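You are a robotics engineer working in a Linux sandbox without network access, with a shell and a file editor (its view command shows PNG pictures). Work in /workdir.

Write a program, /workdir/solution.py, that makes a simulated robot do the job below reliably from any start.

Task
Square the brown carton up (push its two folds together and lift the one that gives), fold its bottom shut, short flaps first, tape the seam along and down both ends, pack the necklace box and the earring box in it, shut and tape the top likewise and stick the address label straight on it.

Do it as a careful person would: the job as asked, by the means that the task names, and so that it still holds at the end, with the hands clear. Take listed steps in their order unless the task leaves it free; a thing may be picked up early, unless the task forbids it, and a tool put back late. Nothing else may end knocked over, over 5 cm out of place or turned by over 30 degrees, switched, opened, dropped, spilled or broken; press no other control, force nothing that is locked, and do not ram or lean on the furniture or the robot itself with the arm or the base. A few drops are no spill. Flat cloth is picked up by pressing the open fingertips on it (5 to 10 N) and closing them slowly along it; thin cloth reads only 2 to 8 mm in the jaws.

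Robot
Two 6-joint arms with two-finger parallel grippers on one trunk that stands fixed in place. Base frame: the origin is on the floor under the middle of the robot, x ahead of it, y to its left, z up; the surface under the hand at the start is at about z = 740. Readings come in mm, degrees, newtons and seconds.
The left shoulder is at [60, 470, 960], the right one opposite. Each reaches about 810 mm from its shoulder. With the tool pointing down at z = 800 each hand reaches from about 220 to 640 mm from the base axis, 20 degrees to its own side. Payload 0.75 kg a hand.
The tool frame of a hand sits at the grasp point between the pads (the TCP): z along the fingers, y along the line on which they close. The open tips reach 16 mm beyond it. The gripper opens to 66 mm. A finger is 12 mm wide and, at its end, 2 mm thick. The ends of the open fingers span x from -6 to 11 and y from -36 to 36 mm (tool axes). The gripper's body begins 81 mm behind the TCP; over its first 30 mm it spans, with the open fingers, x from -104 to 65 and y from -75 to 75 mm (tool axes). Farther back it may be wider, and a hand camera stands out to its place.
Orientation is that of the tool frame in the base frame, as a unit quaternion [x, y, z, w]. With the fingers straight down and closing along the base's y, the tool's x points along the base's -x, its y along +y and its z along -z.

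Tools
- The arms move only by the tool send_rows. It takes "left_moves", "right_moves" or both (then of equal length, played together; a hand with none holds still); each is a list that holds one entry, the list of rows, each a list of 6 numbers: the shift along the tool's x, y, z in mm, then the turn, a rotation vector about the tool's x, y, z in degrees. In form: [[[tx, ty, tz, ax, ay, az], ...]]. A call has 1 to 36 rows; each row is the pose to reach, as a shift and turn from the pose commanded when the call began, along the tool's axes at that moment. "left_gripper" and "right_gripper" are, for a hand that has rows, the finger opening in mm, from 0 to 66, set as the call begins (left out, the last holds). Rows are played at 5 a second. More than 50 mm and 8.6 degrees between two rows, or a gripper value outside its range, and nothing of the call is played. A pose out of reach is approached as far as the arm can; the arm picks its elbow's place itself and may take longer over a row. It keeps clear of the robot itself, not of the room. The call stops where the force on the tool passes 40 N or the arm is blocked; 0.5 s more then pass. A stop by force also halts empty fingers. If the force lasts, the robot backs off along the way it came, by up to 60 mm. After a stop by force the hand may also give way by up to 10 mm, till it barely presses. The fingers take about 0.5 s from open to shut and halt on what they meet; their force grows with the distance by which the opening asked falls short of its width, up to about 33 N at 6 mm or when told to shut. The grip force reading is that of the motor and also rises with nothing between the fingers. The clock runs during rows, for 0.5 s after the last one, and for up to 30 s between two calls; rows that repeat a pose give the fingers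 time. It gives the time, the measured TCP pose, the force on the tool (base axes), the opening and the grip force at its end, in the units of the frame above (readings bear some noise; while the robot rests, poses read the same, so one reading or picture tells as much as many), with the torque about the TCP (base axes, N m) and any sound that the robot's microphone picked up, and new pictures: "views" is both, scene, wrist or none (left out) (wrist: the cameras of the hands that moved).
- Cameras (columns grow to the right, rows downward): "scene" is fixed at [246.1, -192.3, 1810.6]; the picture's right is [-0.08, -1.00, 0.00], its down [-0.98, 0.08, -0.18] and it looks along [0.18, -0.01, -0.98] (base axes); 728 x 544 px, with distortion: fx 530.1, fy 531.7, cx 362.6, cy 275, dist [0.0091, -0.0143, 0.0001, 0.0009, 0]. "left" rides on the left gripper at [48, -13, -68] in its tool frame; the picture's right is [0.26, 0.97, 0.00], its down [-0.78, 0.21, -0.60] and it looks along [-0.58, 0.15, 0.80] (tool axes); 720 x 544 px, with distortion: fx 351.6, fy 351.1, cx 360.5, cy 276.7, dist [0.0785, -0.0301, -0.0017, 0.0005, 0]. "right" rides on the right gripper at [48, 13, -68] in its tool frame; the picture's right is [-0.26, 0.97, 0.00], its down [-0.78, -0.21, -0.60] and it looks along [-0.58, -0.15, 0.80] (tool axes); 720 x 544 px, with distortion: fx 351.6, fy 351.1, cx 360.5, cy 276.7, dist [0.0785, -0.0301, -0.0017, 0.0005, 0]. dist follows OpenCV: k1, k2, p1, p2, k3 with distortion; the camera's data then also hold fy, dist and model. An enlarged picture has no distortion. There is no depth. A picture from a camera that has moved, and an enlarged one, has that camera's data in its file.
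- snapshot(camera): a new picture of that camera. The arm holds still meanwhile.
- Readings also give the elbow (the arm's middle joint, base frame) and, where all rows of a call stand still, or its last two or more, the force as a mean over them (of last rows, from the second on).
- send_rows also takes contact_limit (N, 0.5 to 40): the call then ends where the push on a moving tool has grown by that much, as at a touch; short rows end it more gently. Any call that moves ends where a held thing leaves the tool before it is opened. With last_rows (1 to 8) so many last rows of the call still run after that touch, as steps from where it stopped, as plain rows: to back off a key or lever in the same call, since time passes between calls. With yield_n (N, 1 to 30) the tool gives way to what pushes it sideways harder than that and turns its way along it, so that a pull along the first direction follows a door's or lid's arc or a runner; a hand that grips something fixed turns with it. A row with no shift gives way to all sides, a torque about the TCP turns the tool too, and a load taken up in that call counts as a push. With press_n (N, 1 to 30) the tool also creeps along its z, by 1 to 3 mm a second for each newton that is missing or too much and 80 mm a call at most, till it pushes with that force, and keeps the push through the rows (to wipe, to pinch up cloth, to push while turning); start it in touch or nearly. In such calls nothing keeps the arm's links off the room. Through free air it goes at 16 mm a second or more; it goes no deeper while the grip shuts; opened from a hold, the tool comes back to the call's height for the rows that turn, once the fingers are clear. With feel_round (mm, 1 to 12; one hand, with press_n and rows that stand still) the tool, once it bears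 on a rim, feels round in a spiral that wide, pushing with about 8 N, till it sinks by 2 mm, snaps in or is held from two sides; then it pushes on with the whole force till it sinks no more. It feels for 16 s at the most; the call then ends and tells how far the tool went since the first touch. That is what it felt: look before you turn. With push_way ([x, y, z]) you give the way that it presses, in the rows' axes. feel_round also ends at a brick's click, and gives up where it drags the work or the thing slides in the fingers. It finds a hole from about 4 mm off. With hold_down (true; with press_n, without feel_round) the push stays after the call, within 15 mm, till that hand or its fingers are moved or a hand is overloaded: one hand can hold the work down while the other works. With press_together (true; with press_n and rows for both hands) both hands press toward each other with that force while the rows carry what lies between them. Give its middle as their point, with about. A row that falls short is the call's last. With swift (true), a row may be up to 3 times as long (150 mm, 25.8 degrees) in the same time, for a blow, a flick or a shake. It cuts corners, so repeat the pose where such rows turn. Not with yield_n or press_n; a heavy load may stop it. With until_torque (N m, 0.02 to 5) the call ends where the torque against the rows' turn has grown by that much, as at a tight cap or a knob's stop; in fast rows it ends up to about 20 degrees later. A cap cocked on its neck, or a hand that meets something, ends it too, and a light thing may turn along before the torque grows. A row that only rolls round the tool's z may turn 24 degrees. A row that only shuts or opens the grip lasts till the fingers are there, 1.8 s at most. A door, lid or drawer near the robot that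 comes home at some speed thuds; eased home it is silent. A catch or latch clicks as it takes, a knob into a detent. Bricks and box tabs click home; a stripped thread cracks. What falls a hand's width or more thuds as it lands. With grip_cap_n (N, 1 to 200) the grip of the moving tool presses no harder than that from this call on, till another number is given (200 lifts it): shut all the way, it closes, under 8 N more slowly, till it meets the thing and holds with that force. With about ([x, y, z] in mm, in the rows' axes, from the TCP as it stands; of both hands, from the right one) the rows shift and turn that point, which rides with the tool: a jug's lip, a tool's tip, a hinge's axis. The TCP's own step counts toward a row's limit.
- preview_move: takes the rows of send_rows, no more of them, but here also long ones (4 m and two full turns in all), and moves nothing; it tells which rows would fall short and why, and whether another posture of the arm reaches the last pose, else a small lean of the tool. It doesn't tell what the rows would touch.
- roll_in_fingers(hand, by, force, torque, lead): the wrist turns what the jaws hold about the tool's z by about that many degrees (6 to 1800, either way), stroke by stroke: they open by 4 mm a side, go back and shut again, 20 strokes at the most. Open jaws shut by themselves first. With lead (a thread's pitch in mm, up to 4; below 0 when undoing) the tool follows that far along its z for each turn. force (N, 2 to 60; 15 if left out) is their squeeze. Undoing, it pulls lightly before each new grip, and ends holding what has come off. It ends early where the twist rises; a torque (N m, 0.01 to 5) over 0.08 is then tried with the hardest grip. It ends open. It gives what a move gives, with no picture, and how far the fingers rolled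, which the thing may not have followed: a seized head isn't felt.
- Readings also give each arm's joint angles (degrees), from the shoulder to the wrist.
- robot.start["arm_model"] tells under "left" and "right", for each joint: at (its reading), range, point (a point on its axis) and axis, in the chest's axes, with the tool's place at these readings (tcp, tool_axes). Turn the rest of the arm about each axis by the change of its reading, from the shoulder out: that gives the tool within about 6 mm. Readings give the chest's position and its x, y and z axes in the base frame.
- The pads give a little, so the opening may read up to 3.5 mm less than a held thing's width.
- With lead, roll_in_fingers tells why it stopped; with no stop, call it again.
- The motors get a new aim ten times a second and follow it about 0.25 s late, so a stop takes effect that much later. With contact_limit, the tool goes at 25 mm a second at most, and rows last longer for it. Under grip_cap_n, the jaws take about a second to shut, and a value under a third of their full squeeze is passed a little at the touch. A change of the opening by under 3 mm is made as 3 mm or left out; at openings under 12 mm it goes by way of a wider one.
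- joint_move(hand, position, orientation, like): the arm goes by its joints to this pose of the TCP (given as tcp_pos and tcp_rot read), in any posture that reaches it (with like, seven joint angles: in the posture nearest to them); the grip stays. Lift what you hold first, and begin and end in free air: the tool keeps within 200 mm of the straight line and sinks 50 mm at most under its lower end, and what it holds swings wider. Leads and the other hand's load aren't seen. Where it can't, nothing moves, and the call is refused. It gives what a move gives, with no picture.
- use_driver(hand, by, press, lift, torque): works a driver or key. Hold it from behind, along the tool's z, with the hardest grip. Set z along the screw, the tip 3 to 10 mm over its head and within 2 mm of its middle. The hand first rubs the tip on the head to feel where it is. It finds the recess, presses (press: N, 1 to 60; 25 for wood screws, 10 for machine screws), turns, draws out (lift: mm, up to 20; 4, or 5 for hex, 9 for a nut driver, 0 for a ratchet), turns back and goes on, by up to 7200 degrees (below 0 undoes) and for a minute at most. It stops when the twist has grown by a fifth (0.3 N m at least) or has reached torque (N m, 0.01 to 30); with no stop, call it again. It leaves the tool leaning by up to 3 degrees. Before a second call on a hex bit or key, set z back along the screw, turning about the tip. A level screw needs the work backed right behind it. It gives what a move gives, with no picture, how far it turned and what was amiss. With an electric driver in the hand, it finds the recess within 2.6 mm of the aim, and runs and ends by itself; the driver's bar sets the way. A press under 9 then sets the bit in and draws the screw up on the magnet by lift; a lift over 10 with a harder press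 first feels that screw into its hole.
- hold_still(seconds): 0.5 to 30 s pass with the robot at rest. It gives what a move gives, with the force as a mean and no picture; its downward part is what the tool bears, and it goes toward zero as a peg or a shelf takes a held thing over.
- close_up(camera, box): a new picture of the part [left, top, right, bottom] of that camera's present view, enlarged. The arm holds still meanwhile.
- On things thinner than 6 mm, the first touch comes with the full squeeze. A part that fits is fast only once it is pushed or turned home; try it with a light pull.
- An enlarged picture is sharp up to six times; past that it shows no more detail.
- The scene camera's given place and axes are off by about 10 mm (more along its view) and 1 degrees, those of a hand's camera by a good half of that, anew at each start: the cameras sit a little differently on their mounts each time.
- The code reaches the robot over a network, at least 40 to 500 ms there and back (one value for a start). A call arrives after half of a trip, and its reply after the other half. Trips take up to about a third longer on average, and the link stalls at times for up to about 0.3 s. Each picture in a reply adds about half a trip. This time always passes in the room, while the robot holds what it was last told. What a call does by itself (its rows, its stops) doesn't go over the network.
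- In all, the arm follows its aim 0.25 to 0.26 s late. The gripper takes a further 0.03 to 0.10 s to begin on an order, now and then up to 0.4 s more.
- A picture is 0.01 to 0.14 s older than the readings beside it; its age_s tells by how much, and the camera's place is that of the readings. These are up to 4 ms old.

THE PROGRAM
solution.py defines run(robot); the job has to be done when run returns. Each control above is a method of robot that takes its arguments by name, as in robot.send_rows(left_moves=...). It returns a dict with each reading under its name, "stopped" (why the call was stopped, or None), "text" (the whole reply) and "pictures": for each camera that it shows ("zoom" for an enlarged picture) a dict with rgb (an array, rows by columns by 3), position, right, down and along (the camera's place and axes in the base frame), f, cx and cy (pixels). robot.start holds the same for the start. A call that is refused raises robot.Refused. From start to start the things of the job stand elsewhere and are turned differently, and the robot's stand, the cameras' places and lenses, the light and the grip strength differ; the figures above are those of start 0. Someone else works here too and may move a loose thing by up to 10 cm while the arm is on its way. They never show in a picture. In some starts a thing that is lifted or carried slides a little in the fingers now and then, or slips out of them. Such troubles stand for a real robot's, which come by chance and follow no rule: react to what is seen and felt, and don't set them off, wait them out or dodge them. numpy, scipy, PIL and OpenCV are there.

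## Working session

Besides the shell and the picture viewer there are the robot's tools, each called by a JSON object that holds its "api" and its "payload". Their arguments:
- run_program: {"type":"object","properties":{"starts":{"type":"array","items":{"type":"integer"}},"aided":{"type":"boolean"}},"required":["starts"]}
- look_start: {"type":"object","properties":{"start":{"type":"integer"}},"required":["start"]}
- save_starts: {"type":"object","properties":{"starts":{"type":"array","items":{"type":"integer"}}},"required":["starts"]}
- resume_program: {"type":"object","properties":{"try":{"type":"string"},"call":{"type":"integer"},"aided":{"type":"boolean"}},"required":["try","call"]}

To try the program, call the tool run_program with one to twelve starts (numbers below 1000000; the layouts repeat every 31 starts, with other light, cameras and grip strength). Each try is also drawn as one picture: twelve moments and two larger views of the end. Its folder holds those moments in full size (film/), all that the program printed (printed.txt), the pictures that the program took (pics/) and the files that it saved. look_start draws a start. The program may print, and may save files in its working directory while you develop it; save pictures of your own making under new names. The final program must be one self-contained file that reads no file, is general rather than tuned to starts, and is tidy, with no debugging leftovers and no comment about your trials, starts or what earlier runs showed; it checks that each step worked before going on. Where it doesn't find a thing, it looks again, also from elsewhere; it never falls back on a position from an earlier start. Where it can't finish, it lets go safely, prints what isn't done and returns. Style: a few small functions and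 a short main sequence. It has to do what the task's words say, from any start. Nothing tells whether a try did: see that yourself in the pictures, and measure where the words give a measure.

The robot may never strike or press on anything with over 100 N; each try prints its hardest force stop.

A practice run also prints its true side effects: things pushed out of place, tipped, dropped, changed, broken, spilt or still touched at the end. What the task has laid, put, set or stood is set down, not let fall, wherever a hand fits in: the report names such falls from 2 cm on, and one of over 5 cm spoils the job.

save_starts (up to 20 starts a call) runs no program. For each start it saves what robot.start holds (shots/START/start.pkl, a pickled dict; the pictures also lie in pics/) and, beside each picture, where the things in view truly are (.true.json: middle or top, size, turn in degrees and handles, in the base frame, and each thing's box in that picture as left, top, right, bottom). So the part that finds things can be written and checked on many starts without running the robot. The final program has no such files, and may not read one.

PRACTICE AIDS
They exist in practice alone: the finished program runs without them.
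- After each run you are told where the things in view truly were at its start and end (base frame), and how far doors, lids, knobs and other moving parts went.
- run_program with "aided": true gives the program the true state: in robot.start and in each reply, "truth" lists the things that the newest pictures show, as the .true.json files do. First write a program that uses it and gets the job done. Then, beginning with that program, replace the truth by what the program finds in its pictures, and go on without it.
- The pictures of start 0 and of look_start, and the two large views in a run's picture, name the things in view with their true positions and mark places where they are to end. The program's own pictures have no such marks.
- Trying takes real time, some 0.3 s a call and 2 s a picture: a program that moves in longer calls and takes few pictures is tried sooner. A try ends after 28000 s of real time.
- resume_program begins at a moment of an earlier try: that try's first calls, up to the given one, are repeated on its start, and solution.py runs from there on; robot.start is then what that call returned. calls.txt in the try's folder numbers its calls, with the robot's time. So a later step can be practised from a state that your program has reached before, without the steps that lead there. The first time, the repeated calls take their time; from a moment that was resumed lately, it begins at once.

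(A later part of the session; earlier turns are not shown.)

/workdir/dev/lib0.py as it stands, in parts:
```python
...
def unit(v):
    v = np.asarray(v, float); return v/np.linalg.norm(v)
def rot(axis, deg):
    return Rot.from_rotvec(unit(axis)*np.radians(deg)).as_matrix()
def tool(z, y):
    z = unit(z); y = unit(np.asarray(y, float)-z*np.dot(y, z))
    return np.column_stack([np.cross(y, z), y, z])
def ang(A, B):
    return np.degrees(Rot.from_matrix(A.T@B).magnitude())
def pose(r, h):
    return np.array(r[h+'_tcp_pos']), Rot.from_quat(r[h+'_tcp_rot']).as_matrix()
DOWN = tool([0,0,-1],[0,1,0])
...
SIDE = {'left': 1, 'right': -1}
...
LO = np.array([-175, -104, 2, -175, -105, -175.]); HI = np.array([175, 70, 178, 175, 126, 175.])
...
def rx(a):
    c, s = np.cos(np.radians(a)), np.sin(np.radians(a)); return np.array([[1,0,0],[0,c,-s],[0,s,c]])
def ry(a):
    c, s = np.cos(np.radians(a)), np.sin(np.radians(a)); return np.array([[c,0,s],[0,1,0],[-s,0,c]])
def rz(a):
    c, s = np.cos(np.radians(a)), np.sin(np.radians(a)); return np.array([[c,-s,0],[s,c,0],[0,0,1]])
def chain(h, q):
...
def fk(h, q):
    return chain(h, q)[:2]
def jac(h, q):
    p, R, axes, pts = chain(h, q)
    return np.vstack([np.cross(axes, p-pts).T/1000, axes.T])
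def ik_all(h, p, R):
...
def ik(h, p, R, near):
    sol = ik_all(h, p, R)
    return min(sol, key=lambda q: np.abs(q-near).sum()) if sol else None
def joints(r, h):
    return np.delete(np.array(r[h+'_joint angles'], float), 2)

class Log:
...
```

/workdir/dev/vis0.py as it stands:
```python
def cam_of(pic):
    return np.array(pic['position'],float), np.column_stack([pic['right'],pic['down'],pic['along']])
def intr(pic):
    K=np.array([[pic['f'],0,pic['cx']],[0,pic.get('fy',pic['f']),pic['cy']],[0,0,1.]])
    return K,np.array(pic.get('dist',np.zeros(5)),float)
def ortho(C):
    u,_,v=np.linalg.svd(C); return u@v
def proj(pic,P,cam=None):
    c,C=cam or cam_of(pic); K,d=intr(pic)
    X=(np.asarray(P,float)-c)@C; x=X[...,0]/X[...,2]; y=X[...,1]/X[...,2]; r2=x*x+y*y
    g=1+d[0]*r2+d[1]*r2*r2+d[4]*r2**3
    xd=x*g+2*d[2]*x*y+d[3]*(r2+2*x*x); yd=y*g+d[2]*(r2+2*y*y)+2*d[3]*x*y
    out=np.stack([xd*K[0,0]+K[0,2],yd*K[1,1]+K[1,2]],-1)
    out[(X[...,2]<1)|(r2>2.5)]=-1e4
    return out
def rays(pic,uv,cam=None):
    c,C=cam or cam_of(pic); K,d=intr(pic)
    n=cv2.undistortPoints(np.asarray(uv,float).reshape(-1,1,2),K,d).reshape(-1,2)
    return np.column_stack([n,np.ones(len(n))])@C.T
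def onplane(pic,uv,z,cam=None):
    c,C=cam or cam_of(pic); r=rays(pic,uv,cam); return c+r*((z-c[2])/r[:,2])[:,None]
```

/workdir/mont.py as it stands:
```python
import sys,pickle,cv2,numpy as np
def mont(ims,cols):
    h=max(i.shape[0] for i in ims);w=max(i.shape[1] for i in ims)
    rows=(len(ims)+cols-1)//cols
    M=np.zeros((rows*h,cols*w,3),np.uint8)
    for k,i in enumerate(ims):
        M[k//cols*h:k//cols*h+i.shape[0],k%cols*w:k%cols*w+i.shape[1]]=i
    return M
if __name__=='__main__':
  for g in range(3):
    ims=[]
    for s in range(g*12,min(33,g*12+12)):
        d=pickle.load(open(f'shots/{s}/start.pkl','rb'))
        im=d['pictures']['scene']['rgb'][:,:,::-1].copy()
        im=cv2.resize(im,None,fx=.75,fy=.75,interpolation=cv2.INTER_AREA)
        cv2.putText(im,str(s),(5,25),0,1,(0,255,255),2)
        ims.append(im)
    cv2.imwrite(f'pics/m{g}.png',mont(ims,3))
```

```bash
cd /workdir; cat > dev/lib1.py <<'E'
SAG = np.array([0, -.22, -.11, -.67, -.66, 0]); FRIC = np.array([.17, .49, .12, .14, .17, .15]); LOADF = np.array([0, .09, .09, 0, 0, 0])
def gravity(h, q):
    p, R, ax, pts = chain(h, q)
    ms = [(.8, (pts[1]+pts[2])/2, 1), (.3, pts[2]*.7+pts[3]*.3, 2), (.4, pts[2]*.2+pts[3]*.8, 3), (.15, pts[3]+R[:,2]*50, 4), (.55, p-R[:,2]*105-R[:,0]*10, 5)]
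    t = np.zeros(6)
    for m, x, l in ms:
        t[:l+1] += m*.00981*np.einsum('ij,ij->i', np.cross(x-pts[:l+1], [0,0,-1]), ax[:l+1])
    return t
def lag(h, q, way):
    g = gravity(h, q)
    return SAG*g + way*(FRIC+LOADF*np.abs(g))
def quat(R): return Rot.from_matrix(R).as_quat().tolist()
def between(a, b, t):
    return a[0]+(b[0]-a[0])*t, a[1]@Rot.from_rotvec(Rot.from_matrix(a[1].T@b[1]).as_rotvec()*t).as_matrix()

class Arm:
    def __init__(self, h):
        self.h = h; self.off = np.zeros(6); self.mount = np.zeros(6); self.cmd = None
        self.bias = np.zeros(6); self.way = np.zeros(6)
    def read(self, r):
        h = self.h; p, R = pose(r, h); q = joints(r, h)
        fine = ik(h, p, R, q)
        if fine is not None and np.abs(fine-q).max() < 1: q = fine
        self.q = q+self.off; self.p, self.R = fk(h, self.q); self.force = np.array(r[h+'_wrist_force']); self.opening = r[h+'_opening']
    def order(self, q):
        step = q-self.goal
        self.way = np.clip(self.way+step/.15, -1, 1); self.goal = q
        self.aim = fk(self.h, q)
        return fk(self.h, q-self.off+lag(self.h, q, self.way)+self.bias)

class Bot:
    def __init__(self, robot):
        self.robot = robot; self.arms = {h: Arm(h) for h in SIDE}; self.L = self.arms['left']; self.R = self.arms['right']
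        self.took(robot.start)
    def took(self, r):
        self.r = r
        if 'truth' in r: self.truth = {t['name'].replace('brown carton ', ''): t for t in r['truth']}
        if 'left_tcp_pos' in r:
            for a in self.arms.values(): a.read(r)
            self.t = r['t']
        return r
    def jump(self, h, p, R, near=None):
        a = self.arms[h]; q = ik(h, p, R, a.q if near is None else near)
        a.goal = a.q; a.bias[:] = 0; cmd = a.order(q)
        r = self.took(self.robot.joint_move(hand=h, position=cmd[0].tolist(), orientation=quat(cmd[1]), like=np.insert(q-a.off, 2, 0).tolist()))
        a.cmd = cmd
        if r['stopped']: print('STOP jump', r['stopped'])
    def play(self, cmds, grip={}, **kw):
        n = len(next(iter(cmds.values())))
        for i in range(0, n, 36):
            args = dict(kw)
            for h, c in cmds.items():
                p0, R0 = self.arms[h].cmd
                args[h+'_moves'] = [[np.append(R0.T@(p-p0), np.degrees(Rot.from_matrix(R0.T@R).as_rotvec())).tolist() for p, R in c[i:i+36]]]
                if h in grip: args[h+'_gripper'] = grip[h]
            r = self.took(self.robot.send_rows(**args))
            for h, c in cmds.items(): self.arms[h].cmd = c[i:i+36][-1]
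            if r['stopped'] or 'short' in r['text']:
                print('STOP', r['t'], r['stopped'], [l for l in r['text'].split('\n') if 'short' in l])
            if r['stopped']:
                for h in cmds:
                    a = self.arms[h]; a.goal = a.q; a.way[:] = 0; a.bias[:] = 0; a.cmd = a.order(a.q)
                return False
        return True
    def follow(self, paths, grip={}, speed=20, turn=5, **kw):
        """paths: hand -> list of true poses (equal lengths)"""
        dense = {h: [] for h in paths}; last = {h: self.arms[h].aim for h in paths}
        for k in range(len(next(iter(paths.values())))):
            n = max(max(np.linalg.norm(np.asarray(w[k][0])-last[h][0])/speed, ang(w[k][1], last[h][1])/turn) for h, w in paths.items())
            n = max(1, int(np.ceil(n)))
            for h, w in paths.items():
                nxt = (np.asarray(w[k][0], float), w[k][1])
                dense[h] += [between(last[h], nxt, (i+1)/n) for i in range(n)]; last[h] = nxt
        cmds = {}
        for h, w in dense.items():
            a = self.arms[h]; cmds[h] = []
            for p, R in w:
                q = ik(h, p, R, a.goal)
                if q is None or (q < LO).any() or (q > HI).any(): raise RuntimeError(f'{h} cannot reach {p} {q}')
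                cmds[h].append(a.order(q))
        return self.play(cmds, grip, **kw)
    def go(self, h, *poses, grip=None, **kw):
        return self.follow({h: list(poses)}, {} if grip is None else {h: grip}, **kw)
    def grip(self, h, w, **kw):
        return self.play({h: [self.arms[h].cmd]*2}, {h: w}, **kw)
    def settle(self, *hands, tol=1.2, tries=3):
        for _ in range(tries):
            cmds = {}
            for h in hands:
                a = self.arms[h]; e = a.goal-a.q
                if np.linalg.norm(a.aim[0]-a.p) < tol and np.abs(e).max() < .6: continue
                big = np.abs(e) > .06
                a.bias += np.where(big & (e*a.way > 0), e*.9, 0); a.way = np.where(big, np.sign(e), a.way)
                cmds[h] = [a.order(a.goal)]*2
            if not cmds: return
            self.play(cmds)
    def look(self, cam='scene', box=None):
        r = self.took(self.robot.snapshot(camera=cam) if box is None else self.robot.close_up(camera=cam, box=[int(v) for v in box]))
        return r['pictures'][cam if box is None else 'zoom']
    def say(self, tag=''):
        s = f'{self.t:.0f}s {tag}:'
        for a in self.arms.values():
            if a.cmd is not None: s += f' {a.h[0]} {a.p} err {a.p-a.aim[0]} F {a.force} o{a.opening}'
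        print(s)
    def state(self, tag=''):
        t = self.truth; c = t.get('brown carton')
        s = f'   [{tag}] ' + (f"front {c['centre']} yaw {c['yaw']} tilt {c['tilt']} " if c else '')
        s += ' '.join(f"{''.join(w[0] for w in k.split())}={v['now']:.0f}" for k, v in sorted(t.items()) if 'now' in v)
        print(s)
def dev_start(robot):
    b = Bot(robot)
    b.R.off = np.array([-.42, 0, -.02, -.74, 1.88, -2.85]); b.L.off = np.array([.7, .2, -.6, 0, -.8, -.2])
    b.R.mount = np.array([-.78, -1.53, -10.35, -.21, -.08, 0]); b.L.mount = np.array([3.67, 3.14, -7.57, .14, .03, 0])
    b.took(robot.start)
    return b
def lean(toward, deg, y):
    """tool whose fingers point down and, by deg, along the level direction toward"""
    return tool(unit(toward)*np.sin(np.radians(deg))-np.array([0,0,np.cos(np.radians(deg))]), y)
def tip(p, R):
    return np.asarray(p, float)-R@[2.5, 0, 16], R
X, Y, Z = np.eye(3)
E
cat > dev/e4.py <<'E'
def run(robot):
    robot=Log(robot); b=dev_start(robot)
    b.jump('left',[300,400,1050],DOWN); b.say()
    c=np.array([420,-180,1050.])
    pics=[]
    for y in ([1,0,0],[0,0,1]):
        R=tool([0,1,0],y)
        b.jump('right',c,R); b.say('jump'); b.settle('right'); b.say('settle')
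        for w in (66,0):
            b.grip('right',w)
            pics.append((b.look('scene',[220,130,520,355]),b.R.p,b.R.R))
    b.jump('right',[400,-300,1000],DOWN)
    rng=np.random.default_rng(0)
    for k in range(8):
        b.go('right',(np.array([400,-300,950])+rng.uniform(-90,90,3),rot(rng.normal(size=3),20)@DOWN)); b.say('go'); b.settle('right'); b.say('settle')
    # touch the table
    b.go('right',tip([600,-330,760],DOWN)); b.settle('right')
    for z in (745,742,740,738,736,733,730,725,720):
        b.go('right',tip([600,-330,z],DOWN)); b.say(f'z {z}')
    b.go('right',tip([600,-330,800],DOWN))
    pickle.dump(pics,open('data.pkl','wb'))
E
cat dev/lib0.py dev/vis0.py dev/lib1.py dev/e4.py > solution.py
```

```text
(no output)
```

{"api": "run_program", "payload": {"starts": [0], "aided": true}}

```text
start 0: the program ran to its end; ended at 70 s after 47 calls; force stops 1, the hardest at 40 N; side effects: none; picture: runs/008_start0/film.png
truly, at the start (base frame, mm): brown carton middle [374.0, -156.0, 742.0], turned -81.0 degrees; necklace box middle [393.0, 24.0, 755.0], turned 120.0 degrees; brown carton inside top [330.0, -163.0, 818.0], turned -81.0 degrees; earring box middle [369.0, 173.0, 757.0], turned 145.0 degrees; address label middle [564.0, 72.0, 815.0], turned -60.0 degrees; brown carton left bottom flap middle [285.0, -140.0, 748.0], turned to 0.0 degrees (shut 90.0, open 0.0); brown carton left wall middle [369.0, -126.0, 748.0], turned to 2.0 degrees (shut 90.0, open 0.0); brown carton front bottom flap middle [286.0, -170.0, 742.0], turned to 0.0 degrees (shut 90.0, open 0.0); brown carton left top flap middle [453.0, -113.0, 748.0], turned to 0.0 degrees (shut 90.0, open 0.0); brown carton front top flap middle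 [461.0, -142.0, 742.0], turned to 0.0 degrees (shut 90.0, open 0.0); brown carton back bottom flap middle [310.0, -318.0, 751.0], turned to 0.0 degrees (shut 90.0, open 0.0); brown carton back wall middle [398.0, -304.0, 751.0], turned to 178.0 degrees (shut 90.0, open 0.0); brown carton back top flap middle [485.0, -290.0, 751.0], turned to 0.0 degrees (shut 90.0, open 0.0); label feeder middle [597.0, 91.0, 777.0], turned -60.0 degrees; duster middle [386.0, 402.0, 760.0], its own corners [[372.0, 421.0, 741.0], [335.0, 330.0, 746.0], [440.0, 340.0, 741.0], [442.0, 512.0, 741.0]], 18% lying open
truly, at the end (base frame, mm): brown carton middle [374.0, -156.0, 742.0], turned -81.0 degrees; necklace box middle [393.0, 24.0, 755.0], turned 120.0 degrees; brown carton inside top [330.0, -163.0, 818.0], turned -81.0 degrees; earring box middle [369.0, 173.0, 757.0], turned 145.0 degrees; address label middle [564.0, 72.0, 815.0], turned -60.0 degrees; brown carton back top flap middle [485.0, -290.0, 751.0], turned to 0.0 degrees (shut 90.0, open 0.0); carton leaflet middle [796.0, -287.0, 873.0], turned -88.0 degrees; brown carton back wall middle [398.0, -304.0, 751.0], turned to 178.0 degrees (shut 90.0, open 0.0); red tape gun middle [435.0, -491.0, 769.0], turned -8.0 degrees; brown carton front top flap middle [461.0, -142.0, 742.0], turned to 0.0 degrees (shut 90.0, open 0.0); brown carton left top flap middle [453.0, -113.0, 748.0], turned to 0.0 degrees (shut 90.0, open 0.0); brown carton back bottom flap middle [310.0, -318.0, 751.0], turned to 0.0 degrees (shut 90.0, open 0.0); duster middle [386.0, 402.0, 760.0], its own corners [[372.0, 421.0, 741.0], [335.0, 330.0, 746.0], [440.0, 340.0, 741.0], [442.0, 512.0, 741.0]], 18% lying open; brown carton left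 wall middle [369.0, -126.0, 748.0], turned to 2.0 degrees (shut 90.0, open 0.0); wax pot middle [275.0, 555.0, 765.0], turned -90.0 degrees; silver dip jar middle [435.0, 550.0, 770.0], turned -90.0 degrees
truly, parts that move: brown carton left bottom flap turns from 90 (shut) to 0 (open) degrees: 0 at the start, 0 to 0 on the way, 0 at the end; brown carton left wall turns from 90 (shut) to 0 (open) degrees: 2 at the start, 2 to 2 on the way, 2 at the end; brown carton front bottom flap turns from 90 (shut) to 0 (open) degrees: 0 at the start, 0 to 0 on the way, 0 at the end; brown carton left top flap turns from 90 (shut) to 0 (open) degrees: 0 at the start, 0 to 0 on the way, 0 at the end; brown carton front top flap turns from 90 (shut) to 0 (open) degrees: 0 at the start, 0 to 0 on the way, 0 at the end; brown carton back bottom flap turns from 90 (shut) to 0 (open) degrees: 0 at the start, 0 to 0 on the way, 0 at the end; brown carton back wall turns from 90 (shut) to 0 (open) degrees: 178 at the start, 178 to 178 on the way, 178 at the end; brown carton back top flap turns from 90 (shut) to 0 (open) degrees: 0 at the start, 0 to 0 on the way, 0 at the end
 err [0.2 0.1 0.1] F [-5.5 -5.5 -1.8] o0.0
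44s go: l [ 298.5  400.9 1050.2] err [-1.5  0.9  0.2] F [ 3.3 -1.1 -0.7] o66.0 r [ 433.8 -321.   885.2] err [-0.1 -1.   0.9] F [2.2 1.  6.2] o0.0
47s settle: l [ 298.4  400.9 1050.3] err [-1.6  0.9  0.3] F [ 2.9 -1.3 -1. ] o66.0 r [ 433.6 -319.6  882.9] err [-0.3  0.4 -1.4] F [15.   3.  -3.2] o0.0
50s go: l [ 298.7  400.9 1050.4] err [-1.3  0.9  0.4] F [ 1.9 -1.4  0.1] o66.0 r [ 398.4 -228.8 1027.6] err [ 0.9  1.1 -0.5] F [ 2.   0.2 -8.1] o0.0
52s settle: l [ 298.7  400.9 1050.4] err [-1.3  0.9  0.4] F [ 1.7 -1.1  0.7] o66.0 r [ 396.9 -230.3 1028.2] err [-0.5 -0.4  0.1] F [-0.3 -0.5  3.5] o0.0
54s go: l [ 298.6  400.9 1050.5] err [-1.4  0.9  0.5] F [ 1.9 -0.8 -0.4] o66.0 r [ 416.6 -329.   933.4] err [-0.4  0.2  2.9] F [-13.7  -5.3  -2.9] o0.0
55s settle: l [ 298.6  400.9 1050.5] err [-1.4  0.9  0.5] F [ 2.  -1.1  0.3] o66.0 r [ 417.9 -329.5  930.7] err [ 0.9 -0.4  0.3] F [-9.5 -4.3  0.1] o0.0
60s z 745: l [ 298.6  400.9 1050.7] err [-1.4  0.9  0.7] F [1.6 0.2 0.2] o66.0 r [ 604.3 -330.6  762.3] err [ 1.8 -0.6  1.3] F [-2.9 -0.7  4.7] o0.0
61s z 742: l [ 298.6  400.9 1050.7] err [-1.4  0.9  0.7] F [ 2.4 -1.2  0.2] o66.0 r [ 604.  -330.8  759.7] err [ 1.5 -0.8  1.7] F [-4.9 -0.6  4.4] o0.0
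62s z 740: l [ 298.6  400.9 1050.7] err [-1.4  0.9  0.7] F [ 1.7 -0.6 -0.7] o66.0 r [ 603.  -331.2  756.4] err [ 0.5 -1.2  0.4] F [-17.3  -3.5   5.5] o0.0
63s z 738: l [ 298.6  400.9 1050.7] err [-1.4  0.9  0.7] F [ 1.4 -0.9 -0.8] o66.0 r [ 603.2 -331.2  756.3] err [ 0.7 -1.2  2.3] F [-21.5  -6.    7.3] o0.0
64s z 736: l [ 298.6  400.9 1050.7] err [-1.4  0.9  0.7] F [ 1.  -1.2 -0.1] o66.0 r [ 603.3 -331.2  756.2] err [ 0.8 -1.2  4.2] F [-23.5  -7.2   9.4] o0.0
64s z 733: l [ 298.6  400.9 1050.8] err [-1.4  0.9  0.8] F [ 1.4 -1.2  0.2] o66.0 r [ 603.4 -331.2  756.1] err [ 0.9 -1.2  7.1] F [-25.8  -6.6  12.7] o0.0
65s z 730: l [ 298.5  400.9 1050.8] err [-1.5  0.9  0.8] F [ 1.3 -1.3 -0.6] o66.0 r [ 603.9 -331.3  755.8] err [ 1.4 -1.3  9.8] F [-30.8  -8.5  16.6] o0.0
STOP 66.6 stopped in row 1 (right hand): the force on the tool passed its limit at 40 N (the readings are from after the stop); the commanded pose is now the measured one []
67s z 725: l [ 298.6  400.9 1050.8] err [-1.4  0.9  0.8] F [ 1.2 -0.6  2.4] o66.0 r [ 604.1 -331.8  756.3] err [0. 0. 0.] F [ 5.4  0.7 -0.3] o0.0
68s z 720: l [ 298.6  400.9 1050.7] err [-1.4  0.9  0.7] F [ 1.1 -1.6  2.4] o66.0 r [ 604.7 -331.5  755.5] err [ 2.2 -1.5 19.5] F [-13.   -4.1  31.2] o0.0
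```

```bash
cd /workdir
sed -i 's/a.bias\[:\] = 0; a.cmd = a.order(a.q)/a.bias[:] = 0; a.order(a.q); a.cmd = pose(r, h)/' dev/lib1.py
python3 - <<'E'
exec(open('dev/lib0.py').read());exec(open('dev/vis0.py').read())
from mont import mont
d=pickle.load(open('runs/008_start0/data.pkl','rb')); ims=[]
for k,(pic,p,R) in enumerate(d):
    u,v=np.meshgrid(np.arange(-260,60,.5),np.arange(-130,130,.5))
    ax=R[:,1] if k<2 else R[:,0]
    uv=proj(pic,p+u[...,None]*R[:,2]+v[...,None]*ax).astype(np.float32)
    im=cv2.remap(pic['rgb'][:,:,::-1].copy(),uv[...,0],uv[...,1],cv2.INTER_LINEAR)
    im=(255*(im/255.)**.6).astype(np.uint8)
    for z in range(-250,60,50): cv2.line(im,((z+260)*2,0),((z+260)*2,520),(0,255,0),1); cv2.putText(im,str(z),((z+260)*2,12),0,.4,(0,255,255))
    for z in range(-100,130,50): cv2.line(im,(0,(z+130)*2),(640,(z+130)*2),(0,255,0),1); cv2.putText(im,str(z),(0,(z+130)*2),0,.4,(0,255,255))
    ims.append(im)
cv2.imwrite('pics/a.png',mont(ims,2))
E
```

```text
(no output)
```

View /workdir/pics/a.png

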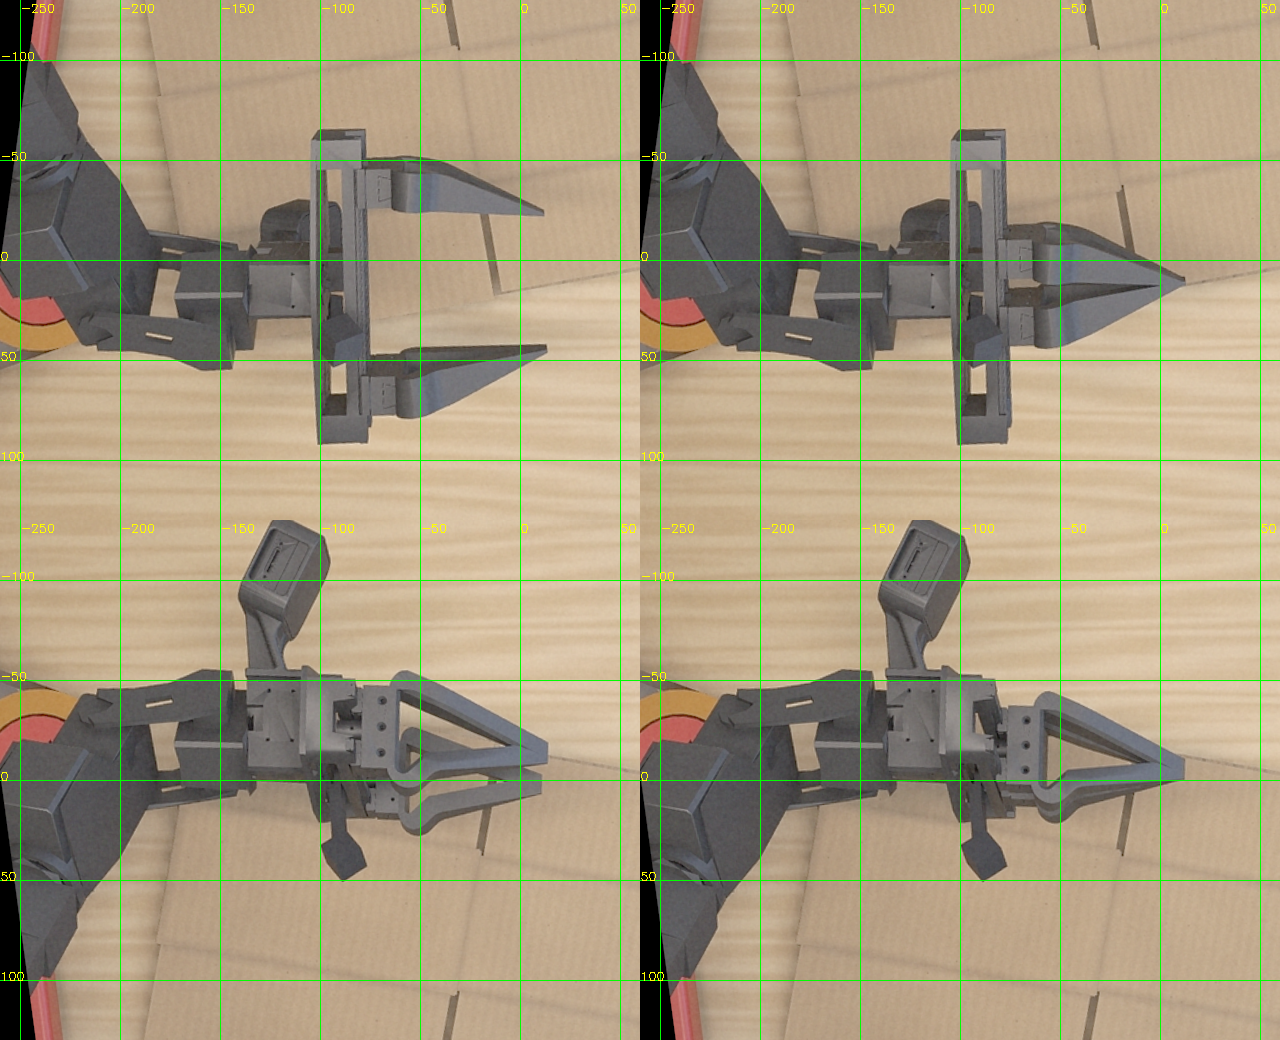

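```bash
cd /workdir
cat > dev/calib.py <<'E'
from scipy.optimize import least_squares
def eye_pose(h, place, target, roll=0, dip=12):
    """Tool pose that puts the hand's camera at place, with target dip degrees above the picture's middle."""
    s = SIDE[h]
    mount = ortho(np.array([[.26*s, .97, 0], [-.78, .21*s, -.6], [-.58, .15*s, .8]]).T)
    along = unit(np.asarray(target, float)-place); down = unit(Z-along*along[2])
    R = np.column_stack([np.cross(down, along), down, along])@rz(roll)@rx(-dip)@mount.T
    return place-R@[48, -13*s, -68], R
def true_cam(view, off, mount):
    h, q = view['hand'], view['q']; c, C = cam_of(view); C = ortho(C)
    if h is None:
        return c+mount[:3], Rot.from_rotvec(np.radians(mount[3:])).as_matrix()@C
    (p0, R0), (p1, R1) = fk(h, q), fk(h, q+off)
    return p1+R1@(R0.T@(c-p0)+mount[:3]), R1@rx(mount[3])@ry(mount[4])@R0.T@C
def board_frame(centre, yaw=0, tilt=30):
    return centre, rz(yaw)@ry(tilt)@np.array([[0, 0, 1], [-1, 0, 0], [0, -1, 0.]])
def warp(view, P, cam=None):
    uv = proj(view, P, cam).astype(np.float32)
    return cv2.remap(view['grey'], uv[..., 0], uv[..., 1], cv2.INTER_LINEAR)
def match_board(ref, view, board):
    """Pixels of the same spots of the leaflet in two views."""
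    o, B = board; size = np.array([760, 520])
    place = lambda xy: o+(xy-size/2)@B[:, :2].T
    grid = np.dstack(np.meshgrid(np.arange(size[0]), np.arange(size[1]))).astype(float)
    a, b = warp(ref, place(grid)), warp(view, place(grid))
    sift = cv2.SIFT_create(contrastThreshold=.02)
    (ka, da), (kb, db) = sift.detectAndCompute(a, None), sift.detectAndCompute(b, None)
    if min(len(ka), len(kb)) < 20: return None
    m = [x for x, y in cv2.BFMatcher().knnMatch(da, db, 2) if x.distance < .8*y.distance]
    if len(m) < 15: return None
    pa, pb = np.array([ka[x.queryIdx].pt for x in m]), np.array([kb[x.trainIdx].pt for x in m])
    H, good = cv2.findHomography(pa, pb, cv2.RANSAC, 2.)
    if H is None or good.sum() < 15: return None
    spots = cv2.goodFeaturesToTrack(a, 300, .02, 9).reshape(-1, 2).astype(int)
    a = cv2.GaussianBlur(a, (0, 0), 1)
    for _ in range(2):
        b = cv2.GaussianBlur(warp(view, place(cv2.perspectiveTransform(grid, H))), (0, 0), 1)
        pa, pb = [], []
        for x, y in spots[(spots >= 16).all(1) & (spots < size-16).all(1)]:
            s = cv2.matchTemplate(b[y-15:y+16, x-15:x+16], a[y-11:y+12, x-11:x+12], cv2.TM_CCOEFF_NORMED)
            j, i = np.unravel_index(s.argmax(), s.shape)
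            if s[j, i] > .9 and 0 < min(i, j) and max(i, j) < 8:
                pa.append([x, y]); pb.append([x+i-4+peak(*s[j, i-1:i+2]), y+j-4+peak(*s[j-1:j+2, i])])
        if len(pa) < 20: return None
        pa, pb = np.array(pa, float), cv2.perspectiveTransform(np.array([pb], float), H)[0]
        H, good = cv2.findHomography(pa, pb, cv2.RANSAC, .7)
        if H is None or good.sum() < 20: return None
    good = good.ravel() > 0
    return proj(ref, place(pa[good])), proj(view, place(pb[good]))
def peak(a, b, c):
    return .5*(a-c)/min(a-2*b+c, -1e-9)
SPREAD = np.array(([1, .6, .6, 2, 2, 3]+[8, 8, 8, .5, .5, .01])*2+[15, 15, 15, 1.2, 1.2, 1.2]+[150, 15, .05])
def fit_board(ref, pairs, centre):
    """Joint offsets and camera mounts of both arms, the scene camera's error, and the leaflet's plane."""
    def parts(x):
        return {'left': (x[:6], x[6:12]), 'right': (x[12:18], x[18:24]), None: (None, x[24:30])}
    def spots(x, uv):
        o, B = board_frame(centre+x[30]*X, x[31], 30+x[32]); cam = true_cam(ref, *parts(x)[ref['hand']])
        d = rays(ref, uv, cam)
        return cam[0]+d*((o-cam[0])@B[:, 2]/(d@B[:, 2]))[:, None]
    def misses(y):
        x = y*SPREAD
        return np.concatenate([(proj(v, spots(x, a), true_cam(v, *parts(x)[v['hand']]))-b).ravel() for v, a, b in pairs]+[y])
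    y = least_squares(misses, np.zeros(len(SPREAD)), max_nfev=15).x
    fit = least_squares(misses, y, loss='soft_l1', f_scale=.5, max_nfev=15); x = fit.x*SPREAD
    P = spots(x, np.vstack([a for _, a, _ in pairs]))
    return parts(x), board_frame(np.median(P, 0), x[31], 30+x[32]), np.median(np.abs(fit.fun))
E
cat > dev/t_cal.py <<'E'
for f in ('lib0','vis0','lib1','calib'): exec(open(f'dev/{f}.py').read())
np.set_printoptions(precision=2)
def info(h,place,roll,tgt):
    p,R=eye_pose(h,np.array(place,float),tgt,roll); sol=[q for q in ik_all(h,p,R) if q[4]>0]
    if not sol: return None
    q=sol[0]
    if (q<LO+6).any() or (q>HI-6).any() or q[4]<15 or abs(q[3])>110 or p[2]<890 or (p-R[:,2]*200)[2]<940 or (p+R@[-125,0,-120])[2]<880 or p[0]>560: return None
    return q
def cam(h,q,x):
    p,R=fk(h,q+x[:6]); return p+R@(np.array([48,-13*SIDE[h],-68])+x[6:9]),R@rx(x[9])@ry(x[10])
def J(h,q):
    c0,C0=cam(h,q,np.zeros(11)); j=np.zeros((6,28)); k=0 if h=='left' else 11
    for i in range(11):
        c,C=cam(h,q,np.eye(11)[i]*1e-3); j[:,k+i]=np.append((c-c0)/.3,np.degrees(Rot.from_matrix(C@C0.T).as_rotvec())/.04)*1e3
    j[:3,22:25]=-np.eye(3)/.3
    for i in range(3): j[:3,25+i]=-np.cross(np.eye(3)[i],c0-[750,-200,870])*np.pi/180/.3; j[3+i,25+i]=-1/.04
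    return j
tg=[np.array(t,float) for t in ([750,-200,870],[680,-90,870],[780,-330,870],[780,-90,870],[700,-300,870])]
c=[]
for h,ys in (('right',(-480,-350,-220,-80,50)),('left',(-150,-20,120))):
  for x in (280,380,470):
    for y in ys:
      for z in (940,1040,1160):
        for roll in (-150,-100,-50,0,50,100,150):
            qs=[info(h,(x,y,z),roll,t) for t in tg]
            if all(q is not None for q in qs): c.append((h,(x,y,z),roll,qs[0],J(h,qs[0])))
print(len(c))
I0=np.diag(1/np.array([1,.6,.6,2,2,3,8,8,8,.5,.5]*2+[100,100,100,10,.05,10])**2)
O=[]
for h,ps in (('left',[(400,100,760),(400,0,800),(550,150,800)]),('right',[(400,-450,760),(400,-150,760),(550,-250,900)])):
  for p in ps:
    q=ik(h,np.array(p,float),DOWN,np.array([0,0,90,0,60,0])); j=np.zeros((3,28)); k=0 if h=='left' else 11; j[:,k:k+6]=jac(h,q)[:3]*17.45; O.append(j)
O=np.vstack(O); score=lambda I:np.sqrt(np.trace(O@np.linalg.inv(I)@O.T)/6)
sel=[]
for n in range(12):
    I=I0+sum(c[i][4].T@c[i][4] for i in sel); k=min((i for i in range(len(c)) if i not in sel),key=lambda i:score(I+c[i][4].T@c[i][4])); sel.append(k)
    print(c[k][:3],c[k][3].round(),'%.2f'%score(I+c[k][4].T@c[k][4]))
E
python3 dev/t_cal.py
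```

```text
164
('right', (280, -480, 1160), -50) [ 12. -43. 125.  -6.  50. -72.] 13.47
('left', (470, -20, 940), 0) [ 52.  51.  48. -30.  33.  23.] 8.59
('right', (280, -80, 1040), -50) [ 71.  33.  65. -54. 100.  32.] 6.63
('left', (470, 120, 1040), 0) [ 40.  26.  70.   9.  41. -29.] 2.83
('left', (280, -20, 1160), 150) [ 81.  30.  70. -85.  71. -70.] 1.73
('right', (280, 50, 1040), 150) [  80.   49.   65.  -91.   97. -109.] 0.85
('left', (380, 120, 1160), -100) [34.  5. 96. 64. 34. 23.] 0.58
('right', (470, -480, 1160), 100) [-19.  16.  79.  61.  89.   5.] 0.48
('left', (280, -150, 1160), -100) [ 75.  38.  44. -51.  52. 155.] 0.45
('right', (280, 50, 1160), 50) [ 74.  32.  43. -46.  91. 120.] 0.41
('left', (470, 120, 1160), -100) [27. 24. 68. 57. 54. 29.] 0.39
('right', (280, -480, 1160), 150) [-41. -29. 143.  87.  82.  25.] 0.36
```

```bash
cd /workdir; cat >> dev/calib.py <<'E'
LOOKS = {'right': [((280, -480, 1160), -50), ((470, -480, 1160), 100), ((280, 50, 1040), 150), ((280, 50, 1160), 50), ((280, -80, 1040), -50)],
         'left': [((470, 120, 1040), 0), ((380, 120, 1160), -100), ((280, -150, 1160), -100), ((470, -20, 940), 0), ((280, -20, 1160), 150)]}
PARK = {'left': np.array([45, -25, 110, 0, 90, 0.])*[0, 1, 1, 1, 1, 1]+[-10, 0, 0, 0, 0, 0], 'right': np.array([-25, -25, 110, 0, 90, 0.])}
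def upright(h, p, R):
    sol = ik_all(h, p, R)
    return sol[0] if sol and (sol[0] > LO+2).all() and (sol[0] < HI-2).all() else None
def calibrate(b):
    centre = np.array([740, -200, 870.]); pairs = []
    def glance(h, place, roll, dip=12):
        q = upright(h, *eye_pose(h, np.array(place, float), centre, roll, dip))
        if q is None: return None
        b.swing({h: q})
        return b.view(h)
    def add(view):
        m = view and match_board(ref, view, board)
        if m: pairs.append((view, *m))
        print('view', view and view['hand'], m and len(m[0]))
    for h in SIDE: b.jump(h, *fk(h, b.arms[h].q))
    b.swing(PARK)
    ref = glance('right', (300, -250, 1040), 0, 20); board = board_frame(centre)
    for h in LOOKS:
        for place, roll in LOOKS[h]:
            add(glance(h, place, roll))
            if len(pairs) == 2:
                _, board, _ = fit_board(ref, pairs, centre); centre = board[0]
        b.swing({h: PARK[h]})
    scene = b.view('scene')
    uv = proj(scene, [board[0]+board[1]@[i, j, 0] for i in (-220, 220) for j in (-160, 160)])
    add(b.view('scene', box_round(scene, uv)))
    parts, board, miss = fit_board(ref, pairs, centre)
    for h in SIDE: b.arms[h].set_offsets(*parts[h])
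    b.scene_error = parts[None][1]; b.board = board
    print('calibrated', miss, parts, board)
    return ref, pairs
def box_round(pic, uv, pad=0):
    size = np.array(pic['rgb'].shape[1::-1])
    return np.r_[np.clip(uv.min(0)-pad, 0, size-40), np.clip(uv.max(0)+pad, 40, size)]
E
python3 - <<'E'
s=open('/workdir/dev/lib1.py').read()
s=s.replace("    def order(self, q):","""    def set_offsets(self, off, mount):
        self.q = self.q+off-self.off; self.goal = self.goal+off-self.off; self.off, self.mount = off, mount
        self.p, self.R = fk(self.h, self.q); self.aim = fk(self.h, self.goal)
    def order(self, q):""")
s=s.replace("    def go(self, h,","""    def swing(self, goals, grip={}):
        n = 1
        for h, q in goals.items():
            poses = [fk(h, g) for g in np.linspace(self.arms[h].goal, q, 13)]
            n = max(n, *(12*max(np.linalg.norm(u[0]-v[0])/38, ang(u[1], v[1])/7.2) for u, v in zip(poses, poses[1:])))
        steps = np.linspace(0, 1, int(n)+2)[1:].tolist()+[1]
        starts = {h: self.arms[h].goal for h in goals}
        return self.play({h: [self.arms[h].order(starts[h]+(q-starts[h])*t) for t in steps] for h, q in goals.items()}, grip)
    def view(self, cam='scene', box=None):
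        h = None if cam == 'scene' else cam
        v = dict(self.look(cam, box), hand=h, q=h and self.arms[h].q-self.arms[h].off)
        v['grey'] = cv2.cvtColor(v['rgb'], cv2.COLOR_RGB2GRAY)
        v['cam'] = true_cam(v, self.arms[h].off, self.arms[h].mount) if h else true_cam(v, None, self.scene_error)
        return v
    def go(self, h,""")
s=s.replace("        self.took(robot.start)\n    def took","        self.scene_error = np.zeros(6); self.took(robot.start)\n    def took")
s=s[:s.index("def dev_start")]+'''def dev_save(b, name, **extra):
    st = {h: {k: v for k, v in vars(a).items()} for h, a in b.arms.items()}
    pickle.dump((st, {k: v for k, v in vars(b).items() if k not in ('robot', 'arms', 'L', 'R', 'r')}, extra), open(f'state_{name}.pkl', 'wb'))
    print('SAVED', name, 'after call', len(b.robot.calls), 't', b.t)
def dev_load(robot, path):
    b = Bot(robot); st, rest, extra = pickle.load(open('/workdir/runs/'+path, 'rb'))
    for h, a in b.arms.items(): vars(a).update(st[h])
    vars(b).update(rest)
    return b
'''+s[s.index("def lean"):]
open('/workdir/dev/lib1.py','w').write(s)
s=open('/workdir/dev/vis0.py').read()
s=s.replace("c,C=cam or cam_of(pic)","c,C=cam or pic.get('cam') or cam_of(pic)")
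open('/workdir/dev/vis0.py','w').write(s)
E
cat > dev/e5.py <<'E'
def run(robot):
    import os
    print(os.getcwd(), os.path.exists('/workdir/runs'))
    np.set_printoptions(precision=2)
    robot=Log(robot); b=Bot(robot)
    t=time.process_time()
    d=calibrate(b); print(time.process_time()-t)
    pickle.dump(d,open('data.pkl','wb'))
    b.look('scene'); dev_save(b,'cal')
E
cat > mk <<'E'
#!/bin/sh
cd /workdir; cat dev/lib0.py dev/vis0.py dev/lib1.py dev/calib.py $(for f in "$@"; do echo dev/$f.py; done) > solution.py; python3 -m py_compile solution.py
E
chmod +x mk; ./mk e5
```

```text
(no output)
```

{"api": "run_program", "payload": {"starts": [7], "aided": true}}

```text
start 7: the program crashed; ended at 36 s after 13 calls; force stops 0; side effects: none; picture: runs/009_start7/film.png
truly, at the start (base frame, mm): brown carton middle [415.0, -60.0, 742.0], turned -89.0 degrees; necklace box middle [366.0, 119.0, 755.0], turned -120.0 degrees; brown carton inside top [371.0, -61.0, 818.0], turned -89.0 degrees; earring box middle [341.0, 282.0, 757.0], turned -69.0 degrees; address label middle [501.0, 226.0, 815.0], turned -122.0 degrees; label feeder middle [533.0, 206.0, 777.0], turned -122.0 degrees; brown carton left bottom flap middle [330.0, -32.0, 748.0], turned to 0.0 degrees (shut 90.0, open 0.0); brown carton front bottom flap middle [327.0, -62.0, 742.0], turned to 0.0 degrees (shut 90.0, open 0.0); brown carton left wall middle [415.0, -30.0, 748.0], turned to 2.0 degrees (shut 90.0, open 0.0); brown carton back bottom flap middle [330.0, -212.0, 751.0], turned to 0.0 degrees (shut 90.0, open 0.0); brown carton back wall middle [419.0, -210.0, 751.0], turned to 178.0 degrees (shut 90.0, open 0.0); brown carton left top flap middle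 [500.0, -28.0, 748.0], turned to 0.0 degrees (shut 90.0, open 0.0); brown carton front top flap middle [504.0, -58.0, 742.0], turned to 0.0 degrees (shut 90.0, open 0.0); brown carton back top flap middle [508.0, -208.0, 751.0], turned to 0.0 degrees (shut 90.0, open 0.0); duster middle [336.0, 502.0, 760.0], its own corners [[322.0, 521.0, 741.0], [285.0, 430.0, 746.0], [390.0, 440.0, 741.0], [392.0, 612.0, 741.0]], 18% lying open
truly, at the end (base frame, mm): brown carton middle [415.0, -60.0, 742.0], turned -89.0 degrees; necklace box middle [366.0, 119.0, 755.0], turned -120.0 degrees; brown carton inside top [371.0, -61.0, 818.0], turned -89.0 degrees; earring box middle [341.0, 282.0, 757.0], turned -69.0 degrees; address label middle [501.0, 226.0, 815.0], turned -122.0 degrees; brown carton left bottom flap middle [330.0, -32.0, 748.0], turned to 0.0 degrees (shut 90.0, open 0.0); brown carton left wall middle [415.0, -30.0, 748.0], turned to 2.0 degrees (shut 90.0, open 0.0); brown carton front bottom flap middle [327.0, -62.0, 742.0], turned to 0.0 degrees (shut 90.0, open 0.0); brown carton left top flap middle [500.0, -28.0, 748.0], turned to 0.0 degrees (shut 90.0, open 0.0); duster middle [336.0, 502.0, 760.0], its own corners [[322.0, 521.0, 741.0], [285.0, 430.0, 746.0], [390.0, 440.0, 741.0], [392.0, 612.0, 741.0]], 18% lying open; brown carton front top flap middle [504.0, -58.0, 742.0], turned to 0.0 degrees (shut 90.0, open 0.0); silver dip jar middle [385.0, 650.0, 770.0], turned -90.0 degrees; wax pot middle [225.0, 655.0, 765.0], turned -90.0 degrees; label feeder middle [533.0, 206.0, 777.0], turned -122.0 degrees; brown carton back bottom flap middle [330.0, -212.0, 751.0], turned to 0.0 degrees (shut 90.0, open 0.0); brown carton back wall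 middle [419.0, -210.0, 751.0], turned to 178.0 degrees (shut 90.0, open 0.0)
truly, parts that move: brown carton left bottom flap turns from 90 (shut) to 0 (open) degrees: 0 at the start, 0 to 0 on the way, 0 at the end; brown carton front bottom flap turns from 90 (shut) to 0 (open) degrees: 0 at the start, 0 to 0 on the way, 0 at the end; brown carton left wall turns from 90 (shut) to 0 (open) degrees: 2 at the start, 2 to 2 on the way, 2 at the end; brown carton back bottom flap turns from 90 (shut) to 0 (open) degrees: 0 at the start, 0 to 0 on the way, 0 at the end; brown carton back wall turns from 90 (shut) to 0 (open) degrees: 178 at the start, 178 to 178 on the way, 178 at the end; brown carton left top flap turns from 90 (shut) to 0 (open) degrees: 0 at the start, 0 to 0 on the way, 0 at the end; brown carton front top flap turns from 90 (shut) to 0 (open) degrees: 0 at the start, 0 to 0 on the way, 0 at the end; brown carton back top flap turns from 90 (shut) to 0 (open) degrees: 0 at the start, 0 to 0 on the way, 0 at the end
/workdir/runs/009_start7 True
view right 163
view right 157
view right 148
Traceback (most recent call last):
  File "solution.py", line 348, in run
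    d=calibrate(b); print(time.process_time()-t)
  File "solution.py", line 327, in calibrate
    add(glance(h, place, roll))
        ~~~~~~^^^^^^^^^^^^^^^^
  File "solution.py", line 316, in glance
    b.swing({h: q})
    ~~~~~~~^^^^^^^^
  File "solution.py", line 188, in swing
    return self.play({h: [self.arms[h].order(starts[h]+(q-starts[h])*t) for t in steps] for h, q in goals.items()}, grip)
           ~~~~~~~~~^^^^^^^^^^^^^^^^^^^^^^^^^^^^^^^^^^^^^^^^^^^^^^^^^^^^^^^^^^^^^^^^^^^^^^^^^^^^^^^^^^^^^^^^^^^^^^^^^^^^^
  File "solution.py", line 155, in play
    r = self.took(self.robot.send_rows(**args))
                  ~~~~~~~~~~~~~~~~~~~~^^^^^^^^
  File "solution.py", line 70, in f
    r = getattr(self.robot, name)(**kw)
Refused: row 1 steps farther than a row can; nothing moved
```

```bash
cd /workdir; python3 - <<'E'
s=open('/workdir/dev/lib1.py').read()
s=s.replace("""        n = len(next(iter(cmds.values())))
        for i in range(0, n, 36):""","""        rows = {h: [self.arms[h].cmd] for h in cmds}
        for step in zip(*cmds.values()):
            n = int(max(max(np.linalg.norm(c[0]-rows[h][-1][0])/48, ang(c[1], rows[h][-1][1])/8.2) for h, c in zip(cmds, step)))+1
            for h, c in zip(cmds, step): rows[h] += [between(rows[h][-1], c, (i+1)/n) for i in range(n)]
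        cmds = {h: c[1:] for h, c in rows.items()}
        n = len(next(iter(cmds.values())))
        for i in range(0, n, 36):""")
s=s.replace("/38, ang(u[1], v[1])/7.2)","/34, ang(u[1], v[1])/6.5)")
open('/workdir/dev/lib1.py','w').write(s)
E
./mk e5
```

```text
(no output)
```

{"api": "run_program", "payload": {"starts": [7], "aided": true}}

```text
start 7: the program ran to its end; ended at 107 s after 32 calls; force stops 0; side effects: none; picture: runs/010_start7/film.png
truly, at the start (base frame, mm): brown carton middle [415.0, -60.0, 742.0], turned -89.0 degrees; necklace box middle [366.0, 119.0, 755.0], turned -120.0 degrees; brown carton inside top [371.0, -61.0, 818.0], turned -89.0 degrees; earring box middle [341.0, 282.0, 757.0], turned -69.0 degrees; address label middle [501.0, 226.0, 815.0], turned -122.0 degrees; label feeder middle [533.0, 206.0, 777.0], turned -122.0 degrees; brown carton left bottom flap middle [330.0, -32.0, 748.0], turned to 0.0 degrees (shut 90.0, open 0.0); brown carton front bottom flap middle [327.0, -62.0, 742.0], turned to 0.0 degrees (shut 90.0, open 0.0); brown carton left wall middle [415.0, -30.0, 748.0], turned to 2.0 degrees (shut 90.0, open 0.0); brown carton back bottom flap middle [330.0, -212.0, 751.0], turned to 0.0 degrees (shut 90.0, open 0.0); brown carton back wall middle [419.0, -210.0, 751.0], turned to 178.0 degrees (shut 90.0, open 0.0); brown carton left top flap middle [500.0, -28.0, 748.0], turned to 0.0 degrees (shut 90.0, open 0.0); brown carton front top flap middle [504.0, -58.0, 742.0], turned to 0.0 degrees (shut 90.0, open 0.0); brown carton back top flap middle [508.0, -208.0, 751.0], turned to 0.0 degrees (shut 90.0, open 0.0); duster middle [336.0, 502.0, 760.0], its own corners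 [[322.0, 521.0, 741.0], [285.0, 430.0, 746.0], [390.0, 440.0, 741.0], [392.0, 612.0, 741.0]], 18% lying open
truly, at the end (base frame, mm): brown carton middle [415.0, -60.0, 742.0], turned -89.0 degrees; necklace box middle [366.0, 119.0, 755.0], turned -120.0 degrees; brown carton inside top [371.0, -61.0, 818.0], turned -89.0 degrees; earring box middle [341.0, 282.0, 757.0], turned -69.0 degrees; address label middle [501.0, 226.0, 815.0], turned -122.0 degrees; duster middle [336.0, 502.0, 760.0], its own corners [[322.0, 521.0, 741.0], [285.0, 430.0, 746.0], [390.0, 440.0, 741.0], [392.0, 612.0, 741.0]], 18% lying open; silver dip jar middle [385.0, 650.0, 770.0], turned -90.0 degrees; wax pot middle [225.0, 655.0, 765.0], turned -90.0 degrees; red tape gun middle [424.0, -465.0, 769.0], turned 16.0 degrees; polish bottle middle [395.0, 740.0, 781.0], turned -90.0 degrees; care kit leaflet middle [614.0, 685.0, 873.0], turned -90.0 degrees
truly, parts that move: brown carton left bottom flap turns from 90 (shut) to 0 (open) degrees: 0 at the start, 0 to 0 on the way, 0 at the end; brown carton front bottom flap turns from 90 (shut) to 0 (open) degrees: 0 at the start, 0 to 0 on the way, 0 at the end; brown carton left wall turns from 90 (shut) to 0 (open) degrees: 2 at the start, 2 to 2 on the way, 2 at the end; brown carton back bottom flap turns from 90 (shut) to 0 (open) degrees: 0 at the start, 0 to 0 on the way, 0 at the end; brown carton back wall turns from 90 (shut) to 0 (open) degrees: 178 at the start, 178 to 178 on the way, 178 at the end; brown carton left top flap turns from 90 (shut) to 0 (open) degrees: 0 at the start, 0 to 0 on the way, 0 at the end; brown carton front top flap turns from 90 (shut) to 0 (open) degrees: 0 at the start, 0 to 0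 on the way, 0 at the end; brown carton back top flap turns from 90 (shut) to 0 (open) degrees: 0 at the start, 0 to 0 on the way, 0 at the end
/workdir/runs/010_start7 True
view right 163
view right 156
view right 145
view right 146
view right 136
view left 133
view left 154
view left 155
view left 111
view left 132
view None 154
calibrated 0.0984422565967975 {'left': (array([ 1.19,  0.57, -0.25, -2.84, -0.12,  2.71]), array([ 0.06, -4.6 ,  5.81, -0.41, -0.08,  0.  ])), 'right': (array([ 1.36,  0.44, -0.17, -4.53,  1.  ,  1.82]), array([-3.52,  0.35,  7.66,  0.52, -0.75, -0.  ])), None: (None, array([-5.73, -8.78, 13.71, -0.49,  0.61, -0.18]))} (array([ 731.47, -125.42,  906.11]), array([[ 0.13, -0.5 ,  0.86],
       [-0.99, -0.06,  0.11],
       [ 0.  , -0.86, -0.5 ]]))
20.68381147
SAVED cal after call 32 t 99.4
```

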